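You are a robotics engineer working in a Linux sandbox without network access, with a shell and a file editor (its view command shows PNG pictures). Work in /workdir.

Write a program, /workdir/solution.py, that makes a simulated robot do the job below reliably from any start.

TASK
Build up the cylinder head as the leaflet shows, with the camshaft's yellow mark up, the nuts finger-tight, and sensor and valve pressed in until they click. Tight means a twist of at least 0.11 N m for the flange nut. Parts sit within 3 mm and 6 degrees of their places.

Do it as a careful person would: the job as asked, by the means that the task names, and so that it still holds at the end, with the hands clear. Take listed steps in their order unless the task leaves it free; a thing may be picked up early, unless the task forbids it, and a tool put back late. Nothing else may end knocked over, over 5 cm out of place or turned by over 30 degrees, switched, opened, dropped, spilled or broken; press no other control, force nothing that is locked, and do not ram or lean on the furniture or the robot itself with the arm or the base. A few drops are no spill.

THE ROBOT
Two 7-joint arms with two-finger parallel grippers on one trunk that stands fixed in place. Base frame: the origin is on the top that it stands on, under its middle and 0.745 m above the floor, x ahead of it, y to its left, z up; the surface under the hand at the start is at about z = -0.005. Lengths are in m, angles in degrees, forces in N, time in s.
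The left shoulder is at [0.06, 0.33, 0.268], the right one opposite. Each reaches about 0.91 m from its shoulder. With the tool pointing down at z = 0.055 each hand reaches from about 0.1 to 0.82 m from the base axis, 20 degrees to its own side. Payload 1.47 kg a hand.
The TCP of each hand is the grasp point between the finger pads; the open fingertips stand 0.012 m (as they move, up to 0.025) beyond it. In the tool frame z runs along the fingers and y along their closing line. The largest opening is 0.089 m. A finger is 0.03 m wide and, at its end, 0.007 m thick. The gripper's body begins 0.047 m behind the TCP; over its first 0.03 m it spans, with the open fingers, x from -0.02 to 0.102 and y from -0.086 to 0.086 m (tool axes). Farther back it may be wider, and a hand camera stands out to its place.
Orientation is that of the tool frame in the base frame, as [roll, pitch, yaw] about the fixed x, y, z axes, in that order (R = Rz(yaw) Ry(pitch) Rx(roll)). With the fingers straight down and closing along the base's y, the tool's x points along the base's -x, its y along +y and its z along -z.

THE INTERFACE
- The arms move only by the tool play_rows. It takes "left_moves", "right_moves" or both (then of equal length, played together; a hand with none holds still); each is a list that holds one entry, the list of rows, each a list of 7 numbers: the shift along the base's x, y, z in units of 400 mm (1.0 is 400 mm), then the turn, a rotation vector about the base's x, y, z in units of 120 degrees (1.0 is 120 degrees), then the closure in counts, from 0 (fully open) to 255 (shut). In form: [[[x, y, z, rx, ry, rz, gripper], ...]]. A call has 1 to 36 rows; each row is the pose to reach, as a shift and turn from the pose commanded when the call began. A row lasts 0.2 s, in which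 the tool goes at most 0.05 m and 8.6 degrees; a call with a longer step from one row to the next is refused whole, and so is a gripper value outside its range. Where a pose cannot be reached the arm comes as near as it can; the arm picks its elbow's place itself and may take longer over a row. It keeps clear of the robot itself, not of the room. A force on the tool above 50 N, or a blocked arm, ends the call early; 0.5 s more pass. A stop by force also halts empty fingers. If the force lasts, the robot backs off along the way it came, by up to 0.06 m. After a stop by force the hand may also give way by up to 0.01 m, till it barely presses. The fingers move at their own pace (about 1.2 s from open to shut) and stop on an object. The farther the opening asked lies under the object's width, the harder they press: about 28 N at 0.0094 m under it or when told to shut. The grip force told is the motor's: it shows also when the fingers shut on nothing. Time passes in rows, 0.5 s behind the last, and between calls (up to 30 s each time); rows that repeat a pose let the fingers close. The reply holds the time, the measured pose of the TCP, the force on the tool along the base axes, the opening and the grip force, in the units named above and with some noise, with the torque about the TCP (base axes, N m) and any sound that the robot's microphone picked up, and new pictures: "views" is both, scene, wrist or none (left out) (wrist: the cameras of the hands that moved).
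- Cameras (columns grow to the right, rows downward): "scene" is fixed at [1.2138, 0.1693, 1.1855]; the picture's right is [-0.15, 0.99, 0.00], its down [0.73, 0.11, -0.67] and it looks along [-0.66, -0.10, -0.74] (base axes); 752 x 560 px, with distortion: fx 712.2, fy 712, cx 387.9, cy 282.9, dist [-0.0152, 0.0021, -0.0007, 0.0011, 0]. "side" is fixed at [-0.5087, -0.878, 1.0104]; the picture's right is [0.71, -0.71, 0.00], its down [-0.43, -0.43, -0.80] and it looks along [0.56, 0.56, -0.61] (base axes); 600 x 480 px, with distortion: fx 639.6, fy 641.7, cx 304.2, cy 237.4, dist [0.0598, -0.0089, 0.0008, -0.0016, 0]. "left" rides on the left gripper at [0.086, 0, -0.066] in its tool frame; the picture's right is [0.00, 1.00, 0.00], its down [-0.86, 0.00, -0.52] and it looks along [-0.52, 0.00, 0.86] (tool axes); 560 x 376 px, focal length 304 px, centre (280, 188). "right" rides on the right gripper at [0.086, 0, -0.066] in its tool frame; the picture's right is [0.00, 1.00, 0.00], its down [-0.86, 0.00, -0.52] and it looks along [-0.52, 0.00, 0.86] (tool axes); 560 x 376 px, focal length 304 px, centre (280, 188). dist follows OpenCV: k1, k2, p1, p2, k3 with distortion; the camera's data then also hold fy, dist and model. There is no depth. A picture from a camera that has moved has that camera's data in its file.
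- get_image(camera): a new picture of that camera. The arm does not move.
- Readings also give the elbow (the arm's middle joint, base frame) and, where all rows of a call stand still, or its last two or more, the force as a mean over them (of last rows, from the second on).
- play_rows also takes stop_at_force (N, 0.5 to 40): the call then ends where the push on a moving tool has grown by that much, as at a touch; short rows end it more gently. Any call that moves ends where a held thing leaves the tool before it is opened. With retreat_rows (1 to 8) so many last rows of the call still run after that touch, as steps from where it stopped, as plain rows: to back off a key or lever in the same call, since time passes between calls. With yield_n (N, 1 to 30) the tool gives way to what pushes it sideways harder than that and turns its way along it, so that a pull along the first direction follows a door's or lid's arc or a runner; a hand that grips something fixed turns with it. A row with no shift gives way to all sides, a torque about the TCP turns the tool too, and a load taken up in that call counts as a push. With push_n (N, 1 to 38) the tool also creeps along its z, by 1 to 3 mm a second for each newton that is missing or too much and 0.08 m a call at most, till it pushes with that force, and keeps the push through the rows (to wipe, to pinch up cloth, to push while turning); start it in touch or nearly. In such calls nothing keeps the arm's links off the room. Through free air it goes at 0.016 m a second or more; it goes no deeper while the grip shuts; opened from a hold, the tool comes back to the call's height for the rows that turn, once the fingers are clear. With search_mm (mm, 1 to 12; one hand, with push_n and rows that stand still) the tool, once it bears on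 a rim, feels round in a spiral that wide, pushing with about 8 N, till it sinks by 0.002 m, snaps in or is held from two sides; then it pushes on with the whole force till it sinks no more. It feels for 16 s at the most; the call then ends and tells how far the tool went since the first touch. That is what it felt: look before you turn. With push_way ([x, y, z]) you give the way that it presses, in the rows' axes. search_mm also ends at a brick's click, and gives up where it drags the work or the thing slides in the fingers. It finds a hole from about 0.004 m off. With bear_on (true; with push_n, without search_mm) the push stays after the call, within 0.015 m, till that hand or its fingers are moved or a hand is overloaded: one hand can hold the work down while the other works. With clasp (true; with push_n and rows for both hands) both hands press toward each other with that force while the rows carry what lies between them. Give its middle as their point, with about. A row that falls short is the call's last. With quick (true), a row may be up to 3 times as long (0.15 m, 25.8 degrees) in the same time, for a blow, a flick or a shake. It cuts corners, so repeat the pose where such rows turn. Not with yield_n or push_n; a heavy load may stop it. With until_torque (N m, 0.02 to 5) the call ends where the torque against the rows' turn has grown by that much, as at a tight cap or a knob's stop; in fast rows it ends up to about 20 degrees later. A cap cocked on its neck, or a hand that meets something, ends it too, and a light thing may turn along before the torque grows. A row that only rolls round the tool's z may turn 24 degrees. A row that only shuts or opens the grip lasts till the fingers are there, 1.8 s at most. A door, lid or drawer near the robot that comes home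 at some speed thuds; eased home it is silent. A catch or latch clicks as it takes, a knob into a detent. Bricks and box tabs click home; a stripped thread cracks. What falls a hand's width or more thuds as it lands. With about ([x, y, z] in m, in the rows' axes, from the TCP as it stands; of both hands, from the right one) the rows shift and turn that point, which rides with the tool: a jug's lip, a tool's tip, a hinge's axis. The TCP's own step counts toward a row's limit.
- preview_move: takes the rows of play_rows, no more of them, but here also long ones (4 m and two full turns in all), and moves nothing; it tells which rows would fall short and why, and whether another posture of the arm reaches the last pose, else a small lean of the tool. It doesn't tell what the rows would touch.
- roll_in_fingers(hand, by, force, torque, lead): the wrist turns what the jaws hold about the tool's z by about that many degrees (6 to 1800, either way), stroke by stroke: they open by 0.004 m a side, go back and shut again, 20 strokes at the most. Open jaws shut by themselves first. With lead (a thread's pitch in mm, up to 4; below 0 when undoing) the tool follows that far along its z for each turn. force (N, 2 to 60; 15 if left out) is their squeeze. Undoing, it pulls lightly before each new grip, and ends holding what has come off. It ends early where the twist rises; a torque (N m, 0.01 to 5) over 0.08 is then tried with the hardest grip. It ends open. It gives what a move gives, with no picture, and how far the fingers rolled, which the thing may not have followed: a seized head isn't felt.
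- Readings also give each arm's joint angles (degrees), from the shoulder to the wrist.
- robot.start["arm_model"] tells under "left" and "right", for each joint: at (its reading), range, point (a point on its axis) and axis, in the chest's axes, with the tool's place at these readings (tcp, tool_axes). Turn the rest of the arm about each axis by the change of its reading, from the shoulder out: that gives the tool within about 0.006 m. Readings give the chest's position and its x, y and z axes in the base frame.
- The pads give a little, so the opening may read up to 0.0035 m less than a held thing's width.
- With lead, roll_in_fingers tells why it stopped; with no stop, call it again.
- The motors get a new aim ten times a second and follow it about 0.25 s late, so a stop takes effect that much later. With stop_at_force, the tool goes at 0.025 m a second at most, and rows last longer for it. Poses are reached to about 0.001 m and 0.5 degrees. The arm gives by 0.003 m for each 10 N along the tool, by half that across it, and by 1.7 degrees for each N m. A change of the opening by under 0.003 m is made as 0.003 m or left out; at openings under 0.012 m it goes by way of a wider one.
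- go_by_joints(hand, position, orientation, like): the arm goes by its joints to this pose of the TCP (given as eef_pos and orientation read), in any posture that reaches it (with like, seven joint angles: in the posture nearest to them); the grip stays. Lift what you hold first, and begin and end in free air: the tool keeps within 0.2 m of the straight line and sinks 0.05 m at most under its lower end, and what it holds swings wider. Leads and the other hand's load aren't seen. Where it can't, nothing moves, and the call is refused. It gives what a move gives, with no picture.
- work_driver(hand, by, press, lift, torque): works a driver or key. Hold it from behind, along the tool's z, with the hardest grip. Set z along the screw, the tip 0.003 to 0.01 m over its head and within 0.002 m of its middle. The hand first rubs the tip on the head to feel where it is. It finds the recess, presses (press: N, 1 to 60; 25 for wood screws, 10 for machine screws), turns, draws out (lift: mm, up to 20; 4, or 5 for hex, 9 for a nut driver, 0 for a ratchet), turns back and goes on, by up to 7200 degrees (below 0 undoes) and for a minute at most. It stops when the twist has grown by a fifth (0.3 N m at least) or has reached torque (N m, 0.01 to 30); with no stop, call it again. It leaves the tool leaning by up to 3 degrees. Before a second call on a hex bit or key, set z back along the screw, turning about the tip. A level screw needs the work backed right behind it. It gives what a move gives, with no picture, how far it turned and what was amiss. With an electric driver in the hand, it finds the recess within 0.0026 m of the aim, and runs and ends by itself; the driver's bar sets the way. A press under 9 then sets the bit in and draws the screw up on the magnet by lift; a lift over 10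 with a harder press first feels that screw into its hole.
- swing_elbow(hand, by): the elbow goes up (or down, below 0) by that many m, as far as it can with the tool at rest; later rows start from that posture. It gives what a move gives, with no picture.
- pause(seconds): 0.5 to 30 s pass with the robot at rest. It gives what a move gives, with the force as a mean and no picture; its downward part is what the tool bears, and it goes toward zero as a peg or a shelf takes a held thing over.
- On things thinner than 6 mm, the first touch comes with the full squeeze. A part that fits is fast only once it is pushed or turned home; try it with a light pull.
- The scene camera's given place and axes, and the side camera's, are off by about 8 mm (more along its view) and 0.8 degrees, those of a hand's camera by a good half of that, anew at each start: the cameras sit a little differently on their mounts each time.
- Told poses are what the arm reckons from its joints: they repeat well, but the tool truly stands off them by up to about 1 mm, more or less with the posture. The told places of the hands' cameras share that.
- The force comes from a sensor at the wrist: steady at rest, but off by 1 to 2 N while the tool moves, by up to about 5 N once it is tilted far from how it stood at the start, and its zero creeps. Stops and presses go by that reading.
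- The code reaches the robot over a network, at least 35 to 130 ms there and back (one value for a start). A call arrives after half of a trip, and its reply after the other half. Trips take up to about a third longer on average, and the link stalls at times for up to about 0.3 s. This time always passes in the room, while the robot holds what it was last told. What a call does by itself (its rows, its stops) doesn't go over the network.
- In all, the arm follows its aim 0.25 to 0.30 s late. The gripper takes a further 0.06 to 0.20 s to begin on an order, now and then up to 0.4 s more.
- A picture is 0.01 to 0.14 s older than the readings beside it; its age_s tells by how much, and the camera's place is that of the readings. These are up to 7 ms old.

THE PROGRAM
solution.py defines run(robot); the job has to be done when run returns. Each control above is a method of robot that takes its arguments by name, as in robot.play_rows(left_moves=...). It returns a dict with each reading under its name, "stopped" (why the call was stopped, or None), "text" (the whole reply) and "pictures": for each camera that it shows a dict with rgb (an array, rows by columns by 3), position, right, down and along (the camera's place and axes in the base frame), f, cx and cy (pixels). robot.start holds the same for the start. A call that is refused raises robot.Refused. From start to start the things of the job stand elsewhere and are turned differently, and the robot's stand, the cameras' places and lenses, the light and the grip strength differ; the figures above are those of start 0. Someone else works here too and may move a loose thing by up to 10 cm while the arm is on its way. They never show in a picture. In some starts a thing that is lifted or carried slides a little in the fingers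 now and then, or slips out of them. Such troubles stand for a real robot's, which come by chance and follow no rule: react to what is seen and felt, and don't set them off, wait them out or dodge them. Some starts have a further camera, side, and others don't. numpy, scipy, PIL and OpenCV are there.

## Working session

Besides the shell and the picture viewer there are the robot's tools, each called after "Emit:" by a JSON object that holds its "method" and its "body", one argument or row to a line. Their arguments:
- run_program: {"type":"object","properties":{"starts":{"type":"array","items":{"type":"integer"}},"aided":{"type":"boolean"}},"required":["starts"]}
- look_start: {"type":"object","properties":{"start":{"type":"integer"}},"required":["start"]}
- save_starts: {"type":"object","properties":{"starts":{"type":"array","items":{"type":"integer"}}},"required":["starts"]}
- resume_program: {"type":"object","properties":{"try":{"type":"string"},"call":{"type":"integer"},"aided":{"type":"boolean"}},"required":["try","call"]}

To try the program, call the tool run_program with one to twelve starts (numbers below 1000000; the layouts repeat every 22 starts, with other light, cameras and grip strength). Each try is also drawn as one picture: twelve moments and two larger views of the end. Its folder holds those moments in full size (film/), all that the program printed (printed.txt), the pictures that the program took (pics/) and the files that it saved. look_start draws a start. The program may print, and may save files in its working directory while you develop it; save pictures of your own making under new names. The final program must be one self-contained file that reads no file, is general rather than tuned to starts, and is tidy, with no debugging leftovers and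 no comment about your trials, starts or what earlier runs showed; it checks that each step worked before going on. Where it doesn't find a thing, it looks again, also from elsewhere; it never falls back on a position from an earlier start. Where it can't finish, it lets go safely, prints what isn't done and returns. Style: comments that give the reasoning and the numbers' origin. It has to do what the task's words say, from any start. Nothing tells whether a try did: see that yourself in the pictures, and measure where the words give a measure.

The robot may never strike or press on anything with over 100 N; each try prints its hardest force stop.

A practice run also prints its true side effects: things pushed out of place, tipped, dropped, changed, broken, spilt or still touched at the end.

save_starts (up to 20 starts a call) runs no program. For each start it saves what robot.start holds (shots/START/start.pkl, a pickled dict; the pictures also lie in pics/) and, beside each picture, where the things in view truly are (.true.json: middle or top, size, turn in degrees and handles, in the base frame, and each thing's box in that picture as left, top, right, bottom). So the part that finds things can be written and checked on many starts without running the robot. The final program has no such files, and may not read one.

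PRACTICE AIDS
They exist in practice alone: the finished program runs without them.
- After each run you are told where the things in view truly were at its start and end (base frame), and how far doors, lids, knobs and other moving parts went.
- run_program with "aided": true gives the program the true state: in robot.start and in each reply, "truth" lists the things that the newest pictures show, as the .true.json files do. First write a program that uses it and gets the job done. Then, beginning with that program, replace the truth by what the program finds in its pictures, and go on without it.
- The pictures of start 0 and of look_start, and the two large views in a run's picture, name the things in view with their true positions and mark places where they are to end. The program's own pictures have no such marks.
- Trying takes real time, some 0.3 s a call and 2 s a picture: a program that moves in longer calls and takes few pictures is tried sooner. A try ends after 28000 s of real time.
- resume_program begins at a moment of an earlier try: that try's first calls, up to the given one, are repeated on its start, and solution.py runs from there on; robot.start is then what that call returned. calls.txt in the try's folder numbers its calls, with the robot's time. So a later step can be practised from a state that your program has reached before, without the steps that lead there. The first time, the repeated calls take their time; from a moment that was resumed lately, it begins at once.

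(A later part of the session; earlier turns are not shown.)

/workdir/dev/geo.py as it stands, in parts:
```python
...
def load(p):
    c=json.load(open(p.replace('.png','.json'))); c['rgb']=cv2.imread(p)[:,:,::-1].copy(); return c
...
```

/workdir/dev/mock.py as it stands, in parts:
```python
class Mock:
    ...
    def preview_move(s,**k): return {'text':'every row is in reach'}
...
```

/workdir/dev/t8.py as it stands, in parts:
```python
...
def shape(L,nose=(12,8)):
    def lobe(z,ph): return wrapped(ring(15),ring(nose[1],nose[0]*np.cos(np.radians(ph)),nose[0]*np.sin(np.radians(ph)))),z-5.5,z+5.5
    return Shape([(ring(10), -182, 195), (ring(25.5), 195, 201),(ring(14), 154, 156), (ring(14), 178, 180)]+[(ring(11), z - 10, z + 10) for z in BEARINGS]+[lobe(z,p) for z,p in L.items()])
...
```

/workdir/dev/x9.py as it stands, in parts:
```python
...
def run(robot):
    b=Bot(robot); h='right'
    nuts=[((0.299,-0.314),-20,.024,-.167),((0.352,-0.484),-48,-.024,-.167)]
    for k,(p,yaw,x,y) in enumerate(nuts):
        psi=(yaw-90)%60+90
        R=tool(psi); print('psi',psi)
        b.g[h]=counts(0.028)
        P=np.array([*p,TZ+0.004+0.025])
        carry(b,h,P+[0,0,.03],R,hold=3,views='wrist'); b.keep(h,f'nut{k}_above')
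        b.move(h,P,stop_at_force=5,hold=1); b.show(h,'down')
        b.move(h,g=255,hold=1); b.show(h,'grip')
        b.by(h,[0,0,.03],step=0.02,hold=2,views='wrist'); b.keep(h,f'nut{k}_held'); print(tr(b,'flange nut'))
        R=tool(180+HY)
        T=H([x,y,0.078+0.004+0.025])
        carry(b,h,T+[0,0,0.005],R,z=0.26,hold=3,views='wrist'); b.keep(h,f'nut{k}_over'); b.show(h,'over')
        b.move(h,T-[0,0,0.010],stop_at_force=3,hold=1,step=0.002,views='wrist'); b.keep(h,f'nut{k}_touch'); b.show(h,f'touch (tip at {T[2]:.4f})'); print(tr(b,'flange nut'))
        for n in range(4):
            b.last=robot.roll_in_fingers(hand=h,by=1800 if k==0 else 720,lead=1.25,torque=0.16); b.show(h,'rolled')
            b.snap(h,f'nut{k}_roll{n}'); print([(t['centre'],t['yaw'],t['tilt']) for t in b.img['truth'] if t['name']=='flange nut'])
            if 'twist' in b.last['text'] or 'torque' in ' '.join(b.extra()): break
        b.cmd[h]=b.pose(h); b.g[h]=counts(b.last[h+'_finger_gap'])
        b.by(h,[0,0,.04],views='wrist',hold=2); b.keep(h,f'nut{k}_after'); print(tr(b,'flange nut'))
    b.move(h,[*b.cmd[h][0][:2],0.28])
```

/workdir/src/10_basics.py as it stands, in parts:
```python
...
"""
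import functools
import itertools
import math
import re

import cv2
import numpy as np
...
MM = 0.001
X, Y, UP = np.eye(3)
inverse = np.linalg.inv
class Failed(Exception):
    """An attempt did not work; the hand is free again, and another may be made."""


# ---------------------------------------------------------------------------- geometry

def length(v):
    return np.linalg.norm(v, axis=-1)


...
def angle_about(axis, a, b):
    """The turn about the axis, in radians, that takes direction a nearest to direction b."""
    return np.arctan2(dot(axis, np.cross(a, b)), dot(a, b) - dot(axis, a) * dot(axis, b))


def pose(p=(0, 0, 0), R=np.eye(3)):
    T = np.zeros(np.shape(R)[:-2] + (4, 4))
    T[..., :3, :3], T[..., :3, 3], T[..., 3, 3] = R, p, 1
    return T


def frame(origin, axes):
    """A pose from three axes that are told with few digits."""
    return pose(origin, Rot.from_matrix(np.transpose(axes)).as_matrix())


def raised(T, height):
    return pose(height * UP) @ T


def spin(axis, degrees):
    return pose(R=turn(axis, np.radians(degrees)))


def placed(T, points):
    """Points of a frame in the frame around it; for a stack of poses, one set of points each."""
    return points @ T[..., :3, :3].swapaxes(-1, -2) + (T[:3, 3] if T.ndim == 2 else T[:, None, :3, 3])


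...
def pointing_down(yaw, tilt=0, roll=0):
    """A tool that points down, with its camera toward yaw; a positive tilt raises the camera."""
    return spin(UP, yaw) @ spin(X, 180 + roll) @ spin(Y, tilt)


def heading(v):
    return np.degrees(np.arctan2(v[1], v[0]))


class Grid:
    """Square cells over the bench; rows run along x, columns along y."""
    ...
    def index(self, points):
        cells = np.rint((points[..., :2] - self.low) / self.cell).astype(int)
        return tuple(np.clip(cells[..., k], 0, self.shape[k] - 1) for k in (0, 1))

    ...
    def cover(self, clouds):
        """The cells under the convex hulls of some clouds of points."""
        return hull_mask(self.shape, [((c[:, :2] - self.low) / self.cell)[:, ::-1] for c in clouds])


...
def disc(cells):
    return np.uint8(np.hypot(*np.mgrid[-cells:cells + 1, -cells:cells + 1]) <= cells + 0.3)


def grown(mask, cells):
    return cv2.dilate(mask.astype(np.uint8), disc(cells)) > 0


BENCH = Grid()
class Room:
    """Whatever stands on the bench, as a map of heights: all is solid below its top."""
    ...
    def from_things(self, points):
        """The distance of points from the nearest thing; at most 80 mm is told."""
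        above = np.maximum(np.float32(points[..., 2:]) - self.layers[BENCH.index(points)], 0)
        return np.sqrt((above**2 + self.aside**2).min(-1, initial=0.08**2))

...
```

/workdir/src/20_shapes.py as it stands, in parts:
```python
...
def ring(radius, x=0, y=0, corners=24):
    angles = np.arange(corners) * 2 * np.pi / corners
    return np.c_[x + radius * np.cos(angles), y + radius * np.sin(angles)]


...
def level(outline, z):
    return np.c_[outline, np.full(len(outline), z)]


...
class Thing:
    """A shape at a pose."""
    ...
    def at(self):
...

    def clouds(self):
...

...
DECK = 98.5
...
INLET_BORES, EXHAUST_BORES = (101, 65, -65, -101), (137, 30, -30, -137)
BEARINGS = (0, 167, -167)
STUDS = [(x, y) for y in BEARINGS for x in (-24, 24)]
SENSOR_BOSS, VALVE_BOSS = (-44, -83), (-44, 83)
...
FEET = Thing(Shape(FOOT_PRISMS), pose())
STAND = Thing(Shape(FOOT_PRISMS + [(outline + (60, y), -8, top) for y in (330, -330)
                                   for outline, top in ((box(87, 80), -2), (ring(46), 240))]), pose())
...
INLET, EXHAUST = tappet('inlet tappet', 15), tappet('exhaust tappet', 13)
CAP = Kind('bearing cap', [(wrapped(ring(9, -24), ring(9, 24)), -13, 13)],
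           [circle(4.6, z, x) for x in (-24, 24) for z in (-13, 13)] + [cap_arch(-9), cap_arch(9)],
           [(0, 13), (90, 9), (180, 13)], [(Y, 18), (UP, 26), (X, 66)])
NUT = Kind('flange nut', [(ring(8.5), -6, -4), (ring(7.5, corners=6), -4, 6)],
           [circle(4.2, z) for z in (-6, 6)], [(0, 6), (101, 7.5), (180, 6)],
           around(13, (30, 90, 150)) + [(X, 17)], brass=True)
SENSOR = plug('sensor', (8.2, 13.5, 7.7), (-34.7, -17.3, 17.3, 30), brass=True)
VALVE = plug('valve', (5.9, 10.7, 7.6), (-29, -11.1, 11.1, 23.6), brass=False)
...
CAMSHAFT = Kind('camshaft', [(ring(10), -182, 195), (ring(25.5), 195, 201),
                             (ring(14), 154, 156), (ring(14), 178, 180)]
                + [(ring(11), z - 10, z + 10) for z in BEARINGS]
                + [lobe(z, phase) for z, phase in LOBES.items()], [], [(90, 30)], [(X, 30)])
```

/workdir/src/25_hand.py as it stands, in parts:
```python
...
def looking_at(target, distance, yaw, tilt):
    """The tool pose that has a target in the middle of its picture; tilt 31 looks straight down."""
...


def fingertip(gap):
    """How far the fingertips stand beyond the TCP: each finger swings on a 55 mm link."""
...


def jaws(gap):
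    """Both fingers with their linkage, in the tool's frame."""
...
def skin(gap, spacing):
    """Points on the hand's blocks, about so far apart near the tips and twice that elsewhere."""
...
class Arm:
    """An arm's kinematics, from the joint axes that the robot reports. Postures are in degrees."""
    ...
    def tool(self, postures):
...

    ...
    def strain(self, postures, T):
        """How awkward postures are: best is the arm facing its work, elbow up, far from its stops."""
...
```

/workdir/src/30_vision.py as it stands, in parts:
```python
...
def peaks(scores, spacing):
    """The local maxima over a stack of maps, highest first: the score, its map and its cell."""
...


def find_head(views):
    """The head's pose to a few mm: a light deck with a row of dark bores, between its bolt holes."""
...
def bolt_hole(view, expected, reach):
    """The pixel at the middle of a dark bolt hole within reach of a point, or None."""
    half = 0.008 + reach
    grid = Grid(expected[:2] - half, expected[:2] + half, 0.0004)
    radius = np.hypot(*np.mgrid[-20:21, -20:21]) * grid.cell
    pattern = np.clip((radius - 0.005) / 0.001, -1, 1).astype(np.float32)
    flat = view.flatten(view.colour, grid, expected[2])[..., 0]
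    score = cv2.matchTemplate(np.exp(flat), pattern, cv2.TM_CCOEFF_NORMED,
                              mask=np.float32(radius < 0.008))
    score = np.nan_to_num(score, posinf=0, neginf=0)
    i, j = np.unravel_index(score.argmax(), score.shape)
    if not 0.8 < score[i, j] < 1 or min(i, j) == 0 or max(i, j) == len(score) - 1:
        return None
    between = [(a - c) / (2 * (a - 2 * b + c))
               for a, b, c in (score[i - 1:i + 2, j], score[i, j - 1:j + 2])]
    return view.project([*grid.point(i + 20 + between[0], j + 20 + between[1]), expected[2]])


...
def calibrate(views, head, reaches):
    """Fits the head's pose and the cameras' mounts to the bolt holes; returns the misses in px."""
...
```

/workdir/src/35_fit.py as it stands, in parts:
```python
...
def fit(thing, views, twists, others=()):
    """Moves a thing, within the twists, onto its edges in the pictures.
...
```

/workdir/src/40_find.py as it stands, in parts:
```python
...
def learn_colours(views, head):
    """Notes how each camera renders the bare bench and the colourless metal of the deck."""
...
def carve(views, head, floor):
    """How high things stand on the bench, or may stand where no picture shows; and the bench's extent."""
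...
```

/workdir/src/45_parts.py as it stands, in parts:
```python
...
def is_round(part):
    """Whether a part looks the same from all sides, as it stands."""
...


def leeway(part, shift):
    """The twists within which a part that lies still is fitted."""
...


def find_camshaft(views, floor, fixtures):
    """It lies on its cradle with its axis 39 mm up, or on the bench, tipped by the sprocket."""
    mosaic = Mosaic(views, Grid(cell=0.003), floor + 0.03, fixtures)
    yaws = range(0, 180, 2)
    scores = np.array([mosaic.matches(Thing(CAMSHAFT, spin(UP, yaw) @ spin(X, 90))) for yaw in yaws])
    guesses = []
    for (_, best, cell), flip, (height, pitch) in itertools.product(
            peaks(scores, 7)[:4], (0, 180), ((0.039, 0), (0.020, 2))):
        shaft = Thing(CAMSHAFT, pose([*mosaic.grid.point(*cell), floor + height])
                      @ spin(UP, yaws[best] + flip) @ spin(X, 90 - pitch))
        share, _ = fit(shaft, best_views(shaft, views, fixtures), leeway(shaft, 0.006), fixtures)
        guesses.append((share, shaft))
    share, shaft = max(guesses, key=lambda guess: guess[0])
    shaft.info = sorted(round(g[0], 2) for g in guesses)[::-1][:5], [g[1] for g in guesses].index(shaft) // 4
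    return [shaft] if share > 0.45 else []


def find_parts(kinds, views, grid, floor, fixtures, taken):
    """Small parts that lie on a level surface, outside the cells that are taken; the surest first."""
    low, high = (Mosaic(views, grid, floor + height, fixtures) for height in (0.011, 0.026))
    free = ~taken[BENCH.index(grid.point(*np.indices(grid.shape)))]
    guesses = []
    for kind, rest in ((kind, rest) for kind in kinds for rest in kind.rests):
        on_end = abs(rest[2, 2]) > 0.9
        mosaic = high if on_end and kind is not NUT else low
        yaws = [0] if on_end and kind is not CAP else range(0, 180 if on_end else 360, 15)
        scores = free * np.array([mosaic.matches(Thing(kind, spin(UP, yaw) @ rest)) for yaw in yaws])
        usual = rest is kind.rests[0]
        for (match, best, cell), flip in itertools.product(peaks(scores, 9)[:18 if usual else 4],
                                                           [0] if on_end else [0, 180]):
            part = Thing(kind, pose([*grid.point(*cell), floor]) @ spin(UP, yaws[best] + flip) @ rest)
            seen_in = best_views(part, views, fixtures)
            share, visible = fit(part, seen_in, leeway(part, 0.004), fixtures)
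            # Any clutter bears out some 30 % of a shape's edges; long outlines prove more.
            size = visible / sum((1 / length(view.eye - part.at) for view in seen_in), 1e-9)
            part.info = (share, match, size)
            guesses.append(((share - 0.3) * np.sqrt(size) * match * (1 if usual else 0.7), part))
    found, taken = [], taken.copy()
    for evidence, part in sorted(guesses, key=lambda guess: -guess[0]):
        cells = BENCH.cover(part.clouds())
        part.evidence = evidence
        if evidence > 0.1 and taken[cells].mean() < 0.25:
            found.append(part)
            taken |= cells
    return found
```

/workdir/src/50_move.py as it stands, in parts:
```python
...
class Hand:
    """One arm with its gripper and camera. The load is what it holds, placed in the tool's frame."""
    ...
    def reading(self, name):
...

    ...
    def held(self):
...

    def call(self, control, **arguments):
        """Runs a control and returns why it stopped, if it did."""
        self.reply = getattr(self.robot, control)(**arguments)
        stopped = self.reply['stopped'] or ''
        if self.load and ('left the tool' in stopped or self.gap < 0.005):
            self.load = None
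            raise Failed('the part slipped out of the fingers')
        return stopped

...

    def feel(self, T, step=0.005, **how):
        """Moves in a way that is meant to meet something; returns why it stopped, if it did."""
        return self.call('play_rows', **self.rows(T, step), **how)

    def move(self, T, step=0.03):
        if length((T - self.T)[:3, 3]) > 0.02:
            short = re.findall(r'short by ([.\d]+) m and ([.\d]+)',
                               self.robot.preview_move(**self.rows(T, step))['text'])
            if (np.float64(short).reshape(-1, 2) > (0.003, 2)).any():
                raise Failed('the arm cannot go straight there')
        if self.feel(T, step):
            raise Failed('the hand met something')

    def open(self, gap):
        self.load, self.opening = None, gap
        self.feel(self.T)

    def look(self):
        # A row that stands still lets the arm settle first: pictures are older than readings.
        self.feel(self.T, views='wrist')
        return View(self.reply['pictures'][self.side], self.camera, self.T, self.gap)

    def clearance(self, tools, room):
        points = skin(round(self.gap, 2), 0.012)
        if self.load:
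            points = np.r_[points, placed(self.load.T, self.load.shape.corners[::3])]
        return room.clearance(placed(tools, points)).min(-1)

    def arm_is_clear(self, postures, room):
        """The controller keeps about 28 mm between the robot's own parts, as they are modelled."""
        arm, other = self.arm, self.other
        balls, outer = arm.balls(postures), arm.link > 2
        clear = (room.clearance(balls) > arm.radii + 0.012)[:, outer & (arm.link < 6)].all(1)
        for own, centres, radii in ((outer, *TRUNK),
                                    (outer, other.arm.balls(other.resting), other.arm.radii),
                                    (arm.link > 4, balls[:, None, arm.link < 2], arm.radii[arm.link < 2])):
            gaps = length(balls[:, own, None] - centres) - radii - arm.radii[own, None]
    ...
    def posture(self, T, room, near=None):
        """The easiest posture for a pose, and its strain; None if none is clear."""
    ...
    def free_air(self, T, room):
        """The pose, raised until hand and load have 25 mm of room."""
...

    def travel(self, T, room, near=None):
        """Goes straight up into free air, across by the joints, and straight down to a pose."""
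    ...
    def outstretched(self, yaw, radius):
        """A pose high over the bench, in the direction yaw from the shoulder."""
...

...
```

```bash
cd /workdir; grep -h -i -o "heard[^']*" runs/*/printed.txt | sort | uniq -c; grep -h "roll_in" dev/x*.py | head -3; grep -h "rolled" runs/013_start0/printed.txt | sed 's/.*J \[[^]]*\]//' | head -4
python - <<'E'
p='/workdir/src/45_parts.py'; s=open(p).read()
s=s.replace("peaks(scores, 7)[:4], (0, 180)","peaks(scores, 7)[:2], (0, 180)")
s=s.replace('''    shaft.info = sorted(round(g[0], 2) for g in guesses)[::-1][:5], [g[1] for g in guesses].index(shaft) // 4
    return [shaft] if share > 0.45 else []''','''    return [shaft] if share > 0.35 else []''')
s=s.replace('''def find_parts(kinds, views, grid, floor, fixtures, taken):
    """Small parts that lie on a level surface, outside the cells that are taken; the surest first."""''','''def find_parts(wanted, views, grid, floor, fixtures, taken):
    """Small parts on a level surface, outside the cells that are taken; wanted counts each kind."""''')
s=s.replace("for kind in kinds for rest","for kind in wanted for rest")
s=s.replace('''        for (match, best, cell), flip in itertools.product(peaks(scores, 9)[:18 if usual else 4],
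                                                           [0] if on_end else [0, 180]):''','''        likely = peaks(scores, 9)[:4 + min(wanted.total(), 14) * usual]
        for (match, best, cell), flip in itertools.product(likely, [0] if on_end else [0, 180]):''')
s=s.replace("            part.info = (share, match, size)\n","").replace("        part.evidence = evidence\n","")
s=s.replace('''        if evidence > 0.1 and taken[cells].mean() < 0.25:
            found.append(part)
''','''        if evidence > 0.2 and wanted[part.shape] and taken[cells].mean() < 0.25:
            found.append(part)
            wanted = wanted - Counter([part.shape])
''')
open(p,'w').write(s)
p='/workdir/src/10_basics.py'; s=open(p).read()
s=s.replace("import itertools\n","import heapq\nimport itertools\n").replace("import re\n","import re\nfrom collections import Counter, namedtuple\n")
s=s.replace('"""An attempt did not work; the hand is free again, and another may be made."""','"""An attempt did not work; another may be made."""')
open(p,'w').write(s)
p='/workdir/src/50_move.py'; s=open(p).read()
a=s.index('    def feel('); b=s.index('    def open(')
s=s[:a]+'''    def feel(self, T, step=0.005, **how):
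        """Moves in a way that may meet something; returns why it stopped, if it did."""
        rows = self.rows(T, step)
        if length((T - self.T)[:3, 3]) > 0.02:
            short = re.findall(r'short by ([.\\d]+) m and ([.\\d]+)', self.robot.preview_move(**rows)['text'])
            if (np.array(short, float).reshape(-1, 2) > (0.003, 2)).any():
                raise Failed('the arm cannot go straight there')
        return self.call('play_rows', **rows, **how)

    def move(self, T, step=0.03):
        if self.feel(T, step):
            raise Failed('the hand met something')

    def lower(self, T, step):
        """Goes down to a pose, or until it touches; returns how far above the pose it is then."""
        self.feel(T, step, stop_at_force=5)
        return (self.T - T)[2, 3]

    def press(self, force, depth):
        """Presses down up to a force, by some depth at most; returns whether it heard a click.

        The arm gives 0.3 mm for each newton, so steps of 1.2 mm add 4 N and cannot overshoot.
        """
        unloaded, lowest = self.reading('ft_force')[2], self.T[2, 3] - depth
        for _ in range(int((depth + force * 0.3 * MM) / 0.0012) + 2):
            self.feel(raised(self.T, -0.0012))
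            push, clicked = self.reading('ft_force')[2] - unloaded, self.heard('snap|click')
            if clicked or push > force or self.T[2, 3] < lowest:
                break
        self.feel(raised(self.T, max(push - 2, 0) * 0.3 * MM))
        return clicked

    def heard(self, sounds):
        return bool(re.search(f'heard:.*({sounds})', self.reply['text']))

'''+s[b:]
open(p,'w').write(s)
E
cat > src/60_grasps.py <<'E'
# ---------------------------------------------------------------------------- ways to hold a part

# A tool pose that is on offer, how wide the jaws are open there, and what speaks against it.
# Costs are on the scale of Arm.strain. The width is that of the part between the jaws.
Option = namedtuple('Option', 'T opening cost width', defaults=(0, 0))


def grasps(point, width, yaw, tilt, below, cost, aside=0.0, roll=0):
    """Options with a point between the pads and the fingers' lowest corner so far below it."""
    sine, cosine = np.sin(np.radians(abs(tilt))), np.cos(np.radians(tilt))
    # A tilted finger holds by its corner, unless its middle reaches 5 mm past the point.
    inset = np.clip((below - 0.005 * cosine) / (sine + 1e-9), below / (sine + cosine), 0.0155)
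    inside = (aside - np.sign(tilt) * (0.0155 - inset), 0,
              fingertip(width) - (below - inset * sine) / cosine)
    T = pose(point) @ pointing_down(yaw, tilt, roll) @ inverse(pose(inside))
    return [Option(T, width + spare, cost + more, width) for spare, more in ((0.012, 0), (0.007, 30))]


def jaw_yaws(part, spans):
    """The tool yaws at which the jaws close along one of the level spans, each with its width."""
    spans = [(part.T[:3, :3] @ direction, width) for direction, width in spans]
    return [(heading(direction) + side, width)
            for direction, width in spans for side in (90, -90) if abs(direction[2]) < 0.2]


def lies_right(part):
    return abs(part.T[2, 2] - part.shape.rests[0][2, 2]) < 0.2


def fitting_grasps(part):
    """The ways to take a part that leave it free to go into its place."""
    kind, found = part.shape, []
    if kind is CAMSHAFT:
        # The pads bear on the lobes at 30 and 65 mm: on a single lobe the shaft would pivot.
        for flip, tilt, roll in itertools.product((0, 180), (0, 15, -15), range(-30, 31, 5)):
            yaw = heading(part.T[:3, 2]) + flip
            off_mark = angle_about(part.T[:3, 2], part.T[:3, 1], -pointing_down(yaw, 0, roll)[:3, 2])
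            found += grasps(placed(part.T, 0.0475 * UP), 0.030, yaw, tilt, 0.016 if tilt else 0.009,
                            abs(tilt) * 4 + np.degrees(abs(off_mark)) * 6, roll=roll)
    elif kind in (SENSOR, VALVE):
        # Taken at 45 degrees as it lies, it is held at 45 degrees when upright. The grip is
        # toward the connector, so that the fingers' other corner stays short of the boss.
        width, back = kind.spans[0][1], 0.003 if kind is SENSOR else 0.007
        for tilt in (45, 35, 55):
            found += grasps(placed(part.T, back * UP), width, heading(-part.T[:3, 2]), tilt,
                            width / 2 - 0.0025, 3 * abs(tilt - 45))
    elif kind is NUT and lies_right(part):
        for yaw, width in jaw_yaws(part, kind.spans[:3]):
            found += grasps(part.at, width, yaw, 0, 0.0025, 0)
    elif lies_right(part):
        # A seated tappet stands 11.5 mm proud of its bore, so only the top 10 mm are held.
        spans = kind.spans[:1] if kind is CAP else kind.spans
        for (yaw, width), aside in itertools.product(jaw_yaws(part, spans), (0, 0.006, -0.006)):
            found += grasps(part.at + 0.010 * UP, width, yaw, 0, 0.007, 40 * bool(aside), aside)
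    return found


def handling_grasps(part):
    """The ways to take a part just to lay it down elsewhere, or to turn it over."""
    corners, found = placed(part.T, part.shape.corners), []
    middle, axis = (corners.min(0) + corners.max(0)) / 2, part.T[:3, 2]
    for (yaw, width), tilt, share in itertools.product(
            jaw_yaws(part, part.shape.spans), (0, 15, -15, 30, -30, 42, 54, 64), (0, 0.25, -0.25)):
        end_to_end = width > 0.04
        if not (share and lies_right(part)):
            point = (middle if end_to_end else part.at) + share * np.ptp(corners @ axis) * axis
            below = min(point[2] - corners[:, 2].min() - 0.0025, 0.008 + abs(tilt) / 8 * MM)
            if below > 0.002:
                found += grasps(point, width, yaw, tilt, below, abs(tilt) + 40 * end_to_end)
    return found


def turned_over(part, tool):
    """The part as it would lie after a quarter turn in the jaws, toward its usual way of lying."""
    rests, jaw = part.shape.rests, tool[:3, 1]
    rest = rests[0] if part.T[2, 2] > -0.5 else rests[1]
    turns = (spin(jaw, angle) @ pose(R=part.T[:3, :3]) for angle in (-90, 90, -79, 79, -101, 101))
    return [raised(T, rest[2, 3]) for T in turns if abs(T[2, 2] - rest[2, 2]) < 0.01]


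E
cat > src/70_job.py <<'E'
# ---------------------------------------------------------------------------- the job

HOVER = 0.075

# The leaflet's steps: each kind of part, and where its origin comes to lie in the head's frame.
LEAFLET = ([(INLET, (0, y, 12.5)) for y in INLET_BORES]
           + [(EXHAUST, (0, y, 12.5)) for y in EXHAUST_BORES]
           + [(CAMSHAFT, (0, 0, 41.5))]
           + [(CAP, (0, y, 55)) for y in BEARINGS]
           + [(NUT, (x, y, 74)) for x, y in STUDS]
           + [(VALVE, (*VALVE_BOSS, 29.1)), (SENSOR, (*SENSOR_BOSS, 35.3))])
# How far above its place a part meets the rim or stud, and how far it is at most once past it.
ENTRY = {INLET: (14.5, 3), EXHAUST: (14.5, 3), CAMSHAFT: (15, 2), CAP: (36, 3), NUT: (10, 9),
         SENSOR: (17.4, 15), VALVE: (18, 15.5)}


class Job:
    """The bench as far as it is known, and the work on it."""

    def __init__(self, robot):
        left, right = self.hands = Hand(robot, 'left'), Hand(robot, 'right')
        left.other, right.other = right, left
        self.at_work = None
        self.head, self.seats, self.loose, self.fitted = None, [], [], []
        # Until the bench has been seen, anything up to the height of a bottle may stand anywhere.
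        self.room = Room(0, np.full(BENCH.shape, 0.27))
        self.chance = np.random.default_rng(0)
        self.setbacks = 0

    # ---- what is where

    @property
    def floor(self):
        return self.head.at[2] - DECK * MM

    def things(self, without=None):
        return [thing for thing in (self.head, FEET, *self.loose, *self.fitted) if thing is not without]

    def map_room(self, without=None):
        """room has all that may be in the way; firm leaves out low clutter, whose outline is vague."""
        self.room = Room(self.floor, self.floor + self.clutter, self.things(without))
        self.firm = Room(self.floor, self.floor + self.clutter * self.tall, self.things(without))

    def missing(self):
        return (Counter(seat.shape for seat in self.seats)
                - Counter(part.shape for part in self.loose + self.fitted))

    def use(self, hand):
        if self.at_work is hand.other:
            self.park(hand.other)
        self.at_work = hand

    def park(self, hand):
        hand.travel(hand.outstretched(70 * hand.arm.outward, 0.30), self.room)
        hand.resting, self.at_work = hand.joints, None

    def tour(self, hand, poses):
        """Pictures from those of the poses that the hand can get to."""
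        self.use(hand)
        hand.open(0)
        views = []
        for T in poses:
            with contextlib.suppress(Failed):
                hand.travel(hand.free_air(T, self.room), self.room)
                views.append(hand.look())
        return views

    def overview(self, hand):
        """Round the arm's own foot, then straight down on its half of the bench."""
        side, foot = hand.arm.outward, hand.arm.shoulder * [1, 1, 0]
        spots = np.array([(12, 6, 0), (24, 8, 0), (58, 10, 0), (38, 33, 0), (62, 33, 0), (58, 56, 0),
                          (34, 56, 0)]) * [0.01, 0.01 * side, 0]
        return self.tour(hand, [looking_at(foot + placed(spin(UP, yaw), 0.09 * X), 0.47, yaw, 0)
                                for yaw in side * np.array([80, 15, -45])]
                         + [looking_at(spot, 0.46, heading(spot - foot), 31) for spot in spots])

    def round_the_head(self, hand):
        """Down along the head's walls, then at its deck from unlike angles, to calibrate on."""
        side = hand.arm.outward
        return self.tour(hand, [
            self.head.T @ looking_at((x, side * y, -0.01), 0.21, side * yaw, tilt)
            for x, y, yaw, tilt in ((0.06, 0.09, 0, 10), (0, 0.17, 80, 5), (-0.06, 0.09, -170, 10),
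                                    (0, 0.09, -90, 0), (0, 0.09, -20, -15), (0, 0.09, 50, 55))])

    def survey(self):
        """Looks over the whole bench for the parts that are still to be fitted."""
        views = [view for hand in self.hands for view in self.overview(hand)]
        first = self.head is None
        if first:
            head = find_head(views)
            if (calibrate(views, head, (0.014, 0.005, 0.003)) < 1).sum() < 20:
                raise Failed('the cylinder head was not found')
            self.head = head
            self.map_clutter(views)
        views += [view for hand in self.hands[::-1] for view in self.round_the_head(hand)]
        if first:
            calibrate(views, head, (0.004, 0.002))
            lying = spin(UP, 180) @ spin(X, 90)
            self.seats = [Thing(kind, head.T @ pose(np.multiply(place, MM))
                                @ (lying if kind is CAMSHAFT else pose())) for kind, place in LEAFLET]
        self.loose = []
        self.map_clutter(views)
        self.spot_parts(views, Grid((-0.04, -0.74), (0.78, 0.78)))

    def map_clutter(self, views):
        learn_colours(views, self.head)
        self.clutter, self.bench = carve(views, self.head, self.floor)
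        self.clutter[grown(BENCH.cover([c for part in self.fitted for c in part.clouds()]), 10)] = 0
        # Glossy things lose up to 10 mm of their outline to the bench that they mirror.
        high = self.clutter * (self.clutter > 0.09)
        self.clutter = np.maximum(self.clutter, cv2.dilate(high, disc(4)))
        self.tall = grown(high > 0, 12)
        self.map_room()

    def spot_parts(self, views, grid):
        """Adds the missing parts that the views show to the loose ones."""
        fixtures = [self.head, STAND]
        if self.missing()[CAMSHAFT]:
            self.loose += find_camshaft(views, self.floor, fixtures)
        taken = (~self.bench | (self.tall & (self.clutter > 0.045))
                 | BENCH.cover([cloud for thing in self.things() for cloud in thing.clouds()]))
        wanted = self.missing() - Counter([CAMSHAFT])
        self.loose += find_parts(wanted, views, grid, self.floor, fixtures, taken)
        explained = grown(BENCH.cover([c for part in self.loose for c in part.clouds()]), 5)
        self.clutter[explained & (self.clutter < 0.09)] = 0
        self.map_room()

    def search(self, place):
        """Looks for a part that went missing near a place."""
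        hand = min(self.hands, key=lambda hand: length(hand.arm.shoulder - place))
        spots = place * [1, 1, 0] + level(ring(0.09, corners=4), 0)
        views = self.tour(hand, [looking_at(spot, 0.36, heading(spot - hand.arm.shoulder), 20)
                                 for spot in spots])
        self.spot_parts(views, Grid(place[:2] - 0.25, place[:2] + 0.25))

    # ---- choosing how to reach

    def crowding(self, option):
        """The cost of how near the hand comes to things; infinite where it would meet one."""
        shell = skin(round(option.opening, 3), 0.004)
        points = placed(option.T, shell)
        # Only the fingers may come really close.
        firm = self.firm.from_things(points) - 0.003 * (shell[:, 2] < -0.02)
        if firm.min() < 0.5 * MM or points[:, 2].min() < self.floor + 1.5 * MM:
            return np.inf
        return (3 * np.maximum(1 - firm / 0.006, 0)
                + np.maximum(1 - self.room.from_things(points) / 0.004, 0)).sum()

    def choices(self, options, hands):
        """Yields the hands and options that will do, best first, weighing no more than it must.

        After a setback, chance is mixed in, so that the same choice is not made over and over.
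        """
        def effort(hand, option):
            far = max(length((option.T[:3, 3] - hand.arm.shoulder)[:2]) - 0.5, 0)
            return (option.cost + 300 * far + 25 * (hand.other is self.at_work)
                    + self.chance.uniform(0, 40 * self.setbacks))

        queue = sorted((effort(hand, option), number, 'new', hand, option)
                       for number, (hand, option) in enumerate(itertools.product(hands, options)))
        while queue and queue[0][0] < np.inf:
            cost, number, stage, hand, option = heapq.heappop(queue)
            if stage == 'new':
                heapq.heappush(queue, (cost + self.crowding(option), number, 'clear', hand, option))
            elif stage == 'clear':
                down = hand.posture(option.T, self.room)
                if down and hand.posture(raised(option.T, HOVER), self.room, down[0]):
                    heapq.heappush(queue, (cost + down[1], number, 'in reach', hand, option))
            else:
                yield hand, option

    def way_into(self, seat, hand, load, width):
        """The best tool pose that has a load in its seat, or None."""
        turns = np.arange(-180, 180, 180 if seat.shape is CAP else 15)
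        tools = [seat.T @ spin(UP, angle) @ inverse(load) for angle in turns]
        # Where the hand cannot lean enough to get the mark up, it gets it as near as it can.
        options = [Option(T, width + 0.007, 20 * abs(angle) * (seat.shape is CAMSHAFT))
                   for T, angle in zip(tools, turns) if abs(T[2, 1]) < 0.5 and T[2, 2] < 0]
        return next((option.T for _, option in self.choices(options, [hand])), None)

    def way_to_fit(self, parts, seat):
        """A part, hand and grasp that get a part straight into the seat, or None."""
        for part in parts:
            self.map_room(without=part)
            for hand, grasp in itertools.islice(self.choices(fitting_grasps(part), self.hands), 12):
                if self.way_into(seat, hand, inverse(grasp.T) @ part.T, grasp.width) is not None:
                    return part, hand, grasp
        return None

    def ways_down(self, hand, part, tool, width, turn_over):
        """Yields tool poses that lay a part, held as by the tool, on a free spot."""
        spots = np.mgrid[0.2:0.56:0.03, -0.54:0.55:0.03, 0:1].reshape(3, -1).T + self.floor * UP
        spots = spots[~grown(~self.bench, 35)[BENCH.index(spots)]]
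        costs = (3000 * (0.08 - self.room.from_things(spots)) + 50 * length(spots - part.at)
                 + 300 * abs(length((spots - hand.arm.shoulder)[:, :2]) - 0.38)
                 + 1000 * np.maximum(0.3 - length((spots - hand.other.arm.shoulder)[:, :2]), 0))
        low = placed(part.T, part.shape.corners)[:, 2].min()
        lies = turned_over(part, tool) if turn_over else [pose((part.at[2] - low) * UP, part.T[:3, :3])]
        options = []
        for lie in lies:
            T = lie @ inverse(part.T) @ tool
            # Where the fingers reach the bench first, the part falls the last few mm.
            fall = max(0.002 - placed(T, skin(round(width + 0.012, 3), 0.004))[:, 2].min(), 0)
            options += [Option(raised(pose(spots[k]) @ spin(UP, yaw) @ T, fall), width + 0.012, costs[k])
                        for k in costs.argsort()[:12] for yaw in range(0, 360, 30)
                        if fall < (0.012 if part.shape is NUT else 0.005)]
        return (option.T for _, option in self.choices(options, [hand]))

    # ---- handling

    def pick(self, part, hand, grasp):
        self.map_room()
        self.use(hand)
        hand.open(grasp.opening)
        hand.travel(raised(grasp.T, HOVER), self.room, hand.posture(grasp.T, self.firm)[0])
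        grip = inverse(part.T) @ grasp.T
        if fit(part, [hand.look()], leeway(part, 0.005), self.things(part))[0] < 0.33:
            self.loose.remove(part)
            raise Lost(f'the {part.shape.name} is not where it was seen', part.at)
        T = part.T @ grip
        hand.move(raised(T, HOVER))
        if hand.lower(T, 0.005) > 0.002:
            hand.move(raised(hand.T, HOVER))
            raise Failed('something is in the way of the fingers')
        hand.move(T)
        hand.open(0)
        self.loose.remove(part)
        if not -0.003 < hand.gap - grasp.width < (0.002 if is_round(part) else 0.006):
            hand.open(grasp.opening)
            hand.move(raised(hand.T, HOVER))
            raise Lost(f'the fingers did not meet the {part.shape.name} as expected', part.at)
        hand.load = Thing(part.shape, inverse(grip))
        self.map_room()
        hand.move(raised(hand.T, HOVER), 0.015)

    def let_go(self, hand, spare):
        hand.open(hand.gap + spare)
        hand.move(raised(hand.T, HOVER), 0.015)

    def lay_down(self, hand, T):
        hand.travel(raised(T, HOVER), self.room, hand.posture(T, self.firm)[0])
        if hand.lower(raised(T, 0.006), 0.005) > 0.012:
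            raise Failed('the free spot is not free')
        hand.lower(T, 0.002)
        self.loose.append(hand.held)
        self.let_go(hand, 0.012)
        self.map_room()

    def shift(self, parts, seat):
        """Moves one of the parts to where it can be taken better, turning it over if need be."""
        for turn_over, part in itertools.product((True, False), parts):
            if turn_over and lies_right(part):
                continue
            self.map_room(without=part)
            for hand, grasp in self.choices(handling_grasps(part), self.hands):
                ways = list(itertools.islice(self.ways_down(hand, part, grasp.T, grasp.width, turn_over), 8))
                if ways:
                    self.pick(part, hand, grasp)
                    good = (T for T in ways if self.way_to_fit([Thing(part.shape, T @ hand.load.T)], seat))
                    return self.lay_down(hand, next(good, ways[0]))
        raise Failed(f'no {seat.shape.name} can be gripped')

    def fetch(self, seat):
        """Takes a part for the seat in hand, and returns that hand."""
        if not any(part.shape is seat.shape for part in self.loose):
            self.survey()
        for _ in range(4):
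            parts = sorted((part for part in self.loose if part.shape is seat.shape),
                           key=lambda part: length(part.at - seat.at))
            if not parts:
                raise Failed(f'no {seat.shape.name} was found')
            way = self.way_to_fit(parts, seat)
            if way:
                self.pick(*way)
                return way[1]
            self.shift(parts, seat)
        raise Failed(f'the {seat.shape.name} would not lie as it must')

    # ---- fitting

    def bring(self, seat, hand):
        """Takes the load to its seat and lowers it past the rim or onto the stud."""
        T = self.way_into(seat, hand, hand.load.T, hand.gap)
        if T is None:
            raise Failed('the place cannot be reached with this grip')
        hand.travel(raised(T, HOVER), self.room, hand.posture(T, self.firm)[0])
        rim, past = np.multiply(ENTRY[seat.shape], MM)
        hand.lower(raised(T, rim + 0.012), 0.005)
        T = self.aim(seat, hand, T)
        hand.lower(raised(T, rim + 0.003), 0.005)
        if hand.lower(raised(T, -0.002), 0.002) - 0.002 > past:
            hand.feel(hand.T, push_n=7, search_mm=4, push_way=[0, 0, -1])
            if (hand.T - T)[2, 3] > past:
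                hand.move(raised(hand.T, HOVER), 0.015)
                raise Failed(f'the {seat.shape.name} did not go in')
        return T

    def aim(self, seat, hand, T):
        hand.look()
        return T

    def tighten(self, hand, T):
        hand.load = None
        for _ in range(5):
            # M8 has a lead of 1.25 mm; the torque is well over the 0.11 N m that is asked.
            hand.call('roll_in_fingers', hand=hand.side, by=1000, lead=1.25, torque=0.2)
            tight = 'rose to the torque' in hand.reply['text']
            if tight or (hand.T - T)[2, 3] < -0.003:
                break
        hand.opening, above = hand.gap, (hand.T - T)[2, 3]
        hand.move(raised(hand.T, HOVER), 0.015)
        if not tight or above > 0.003:
            raise Failed('the nut did not run down tight')

    def click_home(self, seat):
        """Presses on a plug's top with shut fingers: in the grip it would slide before it clicks."""
        top = seat.at + seat.shape.corners[:, 2].max() * UP
        options = [Option(pose(top) @ pointing_down(yaw, tilt) @ pose(-fingertip(0) * UP), 0, 9 * abs(tilt))
                   for yaw in range(0, 360, 15) for tilt in (0, 8, -8)]
        self.map_room(without=seat)
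        for hand, option in self.choices(options, self.hands):
            self.map_room()
            self.use(hand)
            hand.open(0)
            hand.travel(raised(option.T, HOVER), self.room, hand.posture(option.T, self.firm)[0])
            hand.lower(raised(option.T, 0.018), 0.005)
            hand.lower(option.T, 0.002)
            clicked = hand.press(41, 0.018)
            above = (hand.T - option.T)[2, 3]
            hand.move(raised(hand.T, HOVER))
            if clicked or above < 0.001:
                return
            break
        raise Failed(f'the {seat.shape.name} did not click')

    def install(self, seat):
        hand = next((hand for hand in self.hands if hand.load), None) or self.fetch(seat)
        T = self.bring(seat, hand)
        if seat.shape is NUT:
            self.tighten(hand, T)
        elif seat.shape in (SENSOR, VALVE):
            hand.press(16, (hand.T - T)[2, 3] - 0.003)
            self.let_go(hand, 0.007)
        else:
            hand.press(2, 0.002)
            self.let_go(hand, 0.007)
        self.fitted.append(seat)
        self.map_room()
        if seat.shape in (SENSOR, VALVE):
            self.click_home(seat)
        self.at_work.look()

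    def persist(self, step, *arguments):
        """Tries a step until it works; returns whether it did."""
        lost = None
        for self.setbacks in range(8):
            try:
                if lost is not None:
                    self.search(lost)
                step(*arguments)
                return True
            except Failed as trouble:
                print(f'Trying again: {trouble.args[0]}.')
                lost = trouble.args[1] if isinstance(trouble, Lost) else None
        return False

    def begin(self):
        for hand in self.hands:
            self.park(hand)
        self.survey()


def run(robot):
    job = Job(robot)
    if job.persist(job.begin):
        for seat in job.seats:
            if not job.persist(job.install, seat):
                break
    if job.at_work:
        job.persist(job.park, job.at_work)
E
python - <<'E'
p='/workdir/src/10_basics.py'; s=open(p).read()
s=s.replace("import functools\n","import contextlib\nimport functools\n")
s=s.replace('''another may be made."""
''','''another may be made."""


class Lost(Failed):
    """A part went missing; the second argument is the place where it was last known."""
''')
open(p,'w').write(s)
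p='/workdir/src/50_move.py'; s=open(p).read()
s=s.replace('''            self.load = None
            raise Failed('the part slipped out of the fingers')''','''            part, self.load = self.held, None
            raise Lost(f'the {part.shape.name} slipped out of the fingers', part.at)''')
open(p,'w').write(s)
E
```

```text
      1 heard: snap
      2 heard: thud
            b.last=robot.roll_in_fingers(hand=h,by=1800 if k==0 else 720,lead=1.25,torque=0.16); b.show(h,'rolled')
 ['fingers rolled: 1070.0', 'strokes: 7']
 ['fingers rolled: 900.0', 'strokes: 6']
 ['fingers rolled: 205.0', 'strokes: 4', 'stopped: the twist at the wrist rose to the torque asked for']
 ['fingers rolled: 720.0', 'strokes: 6']
```

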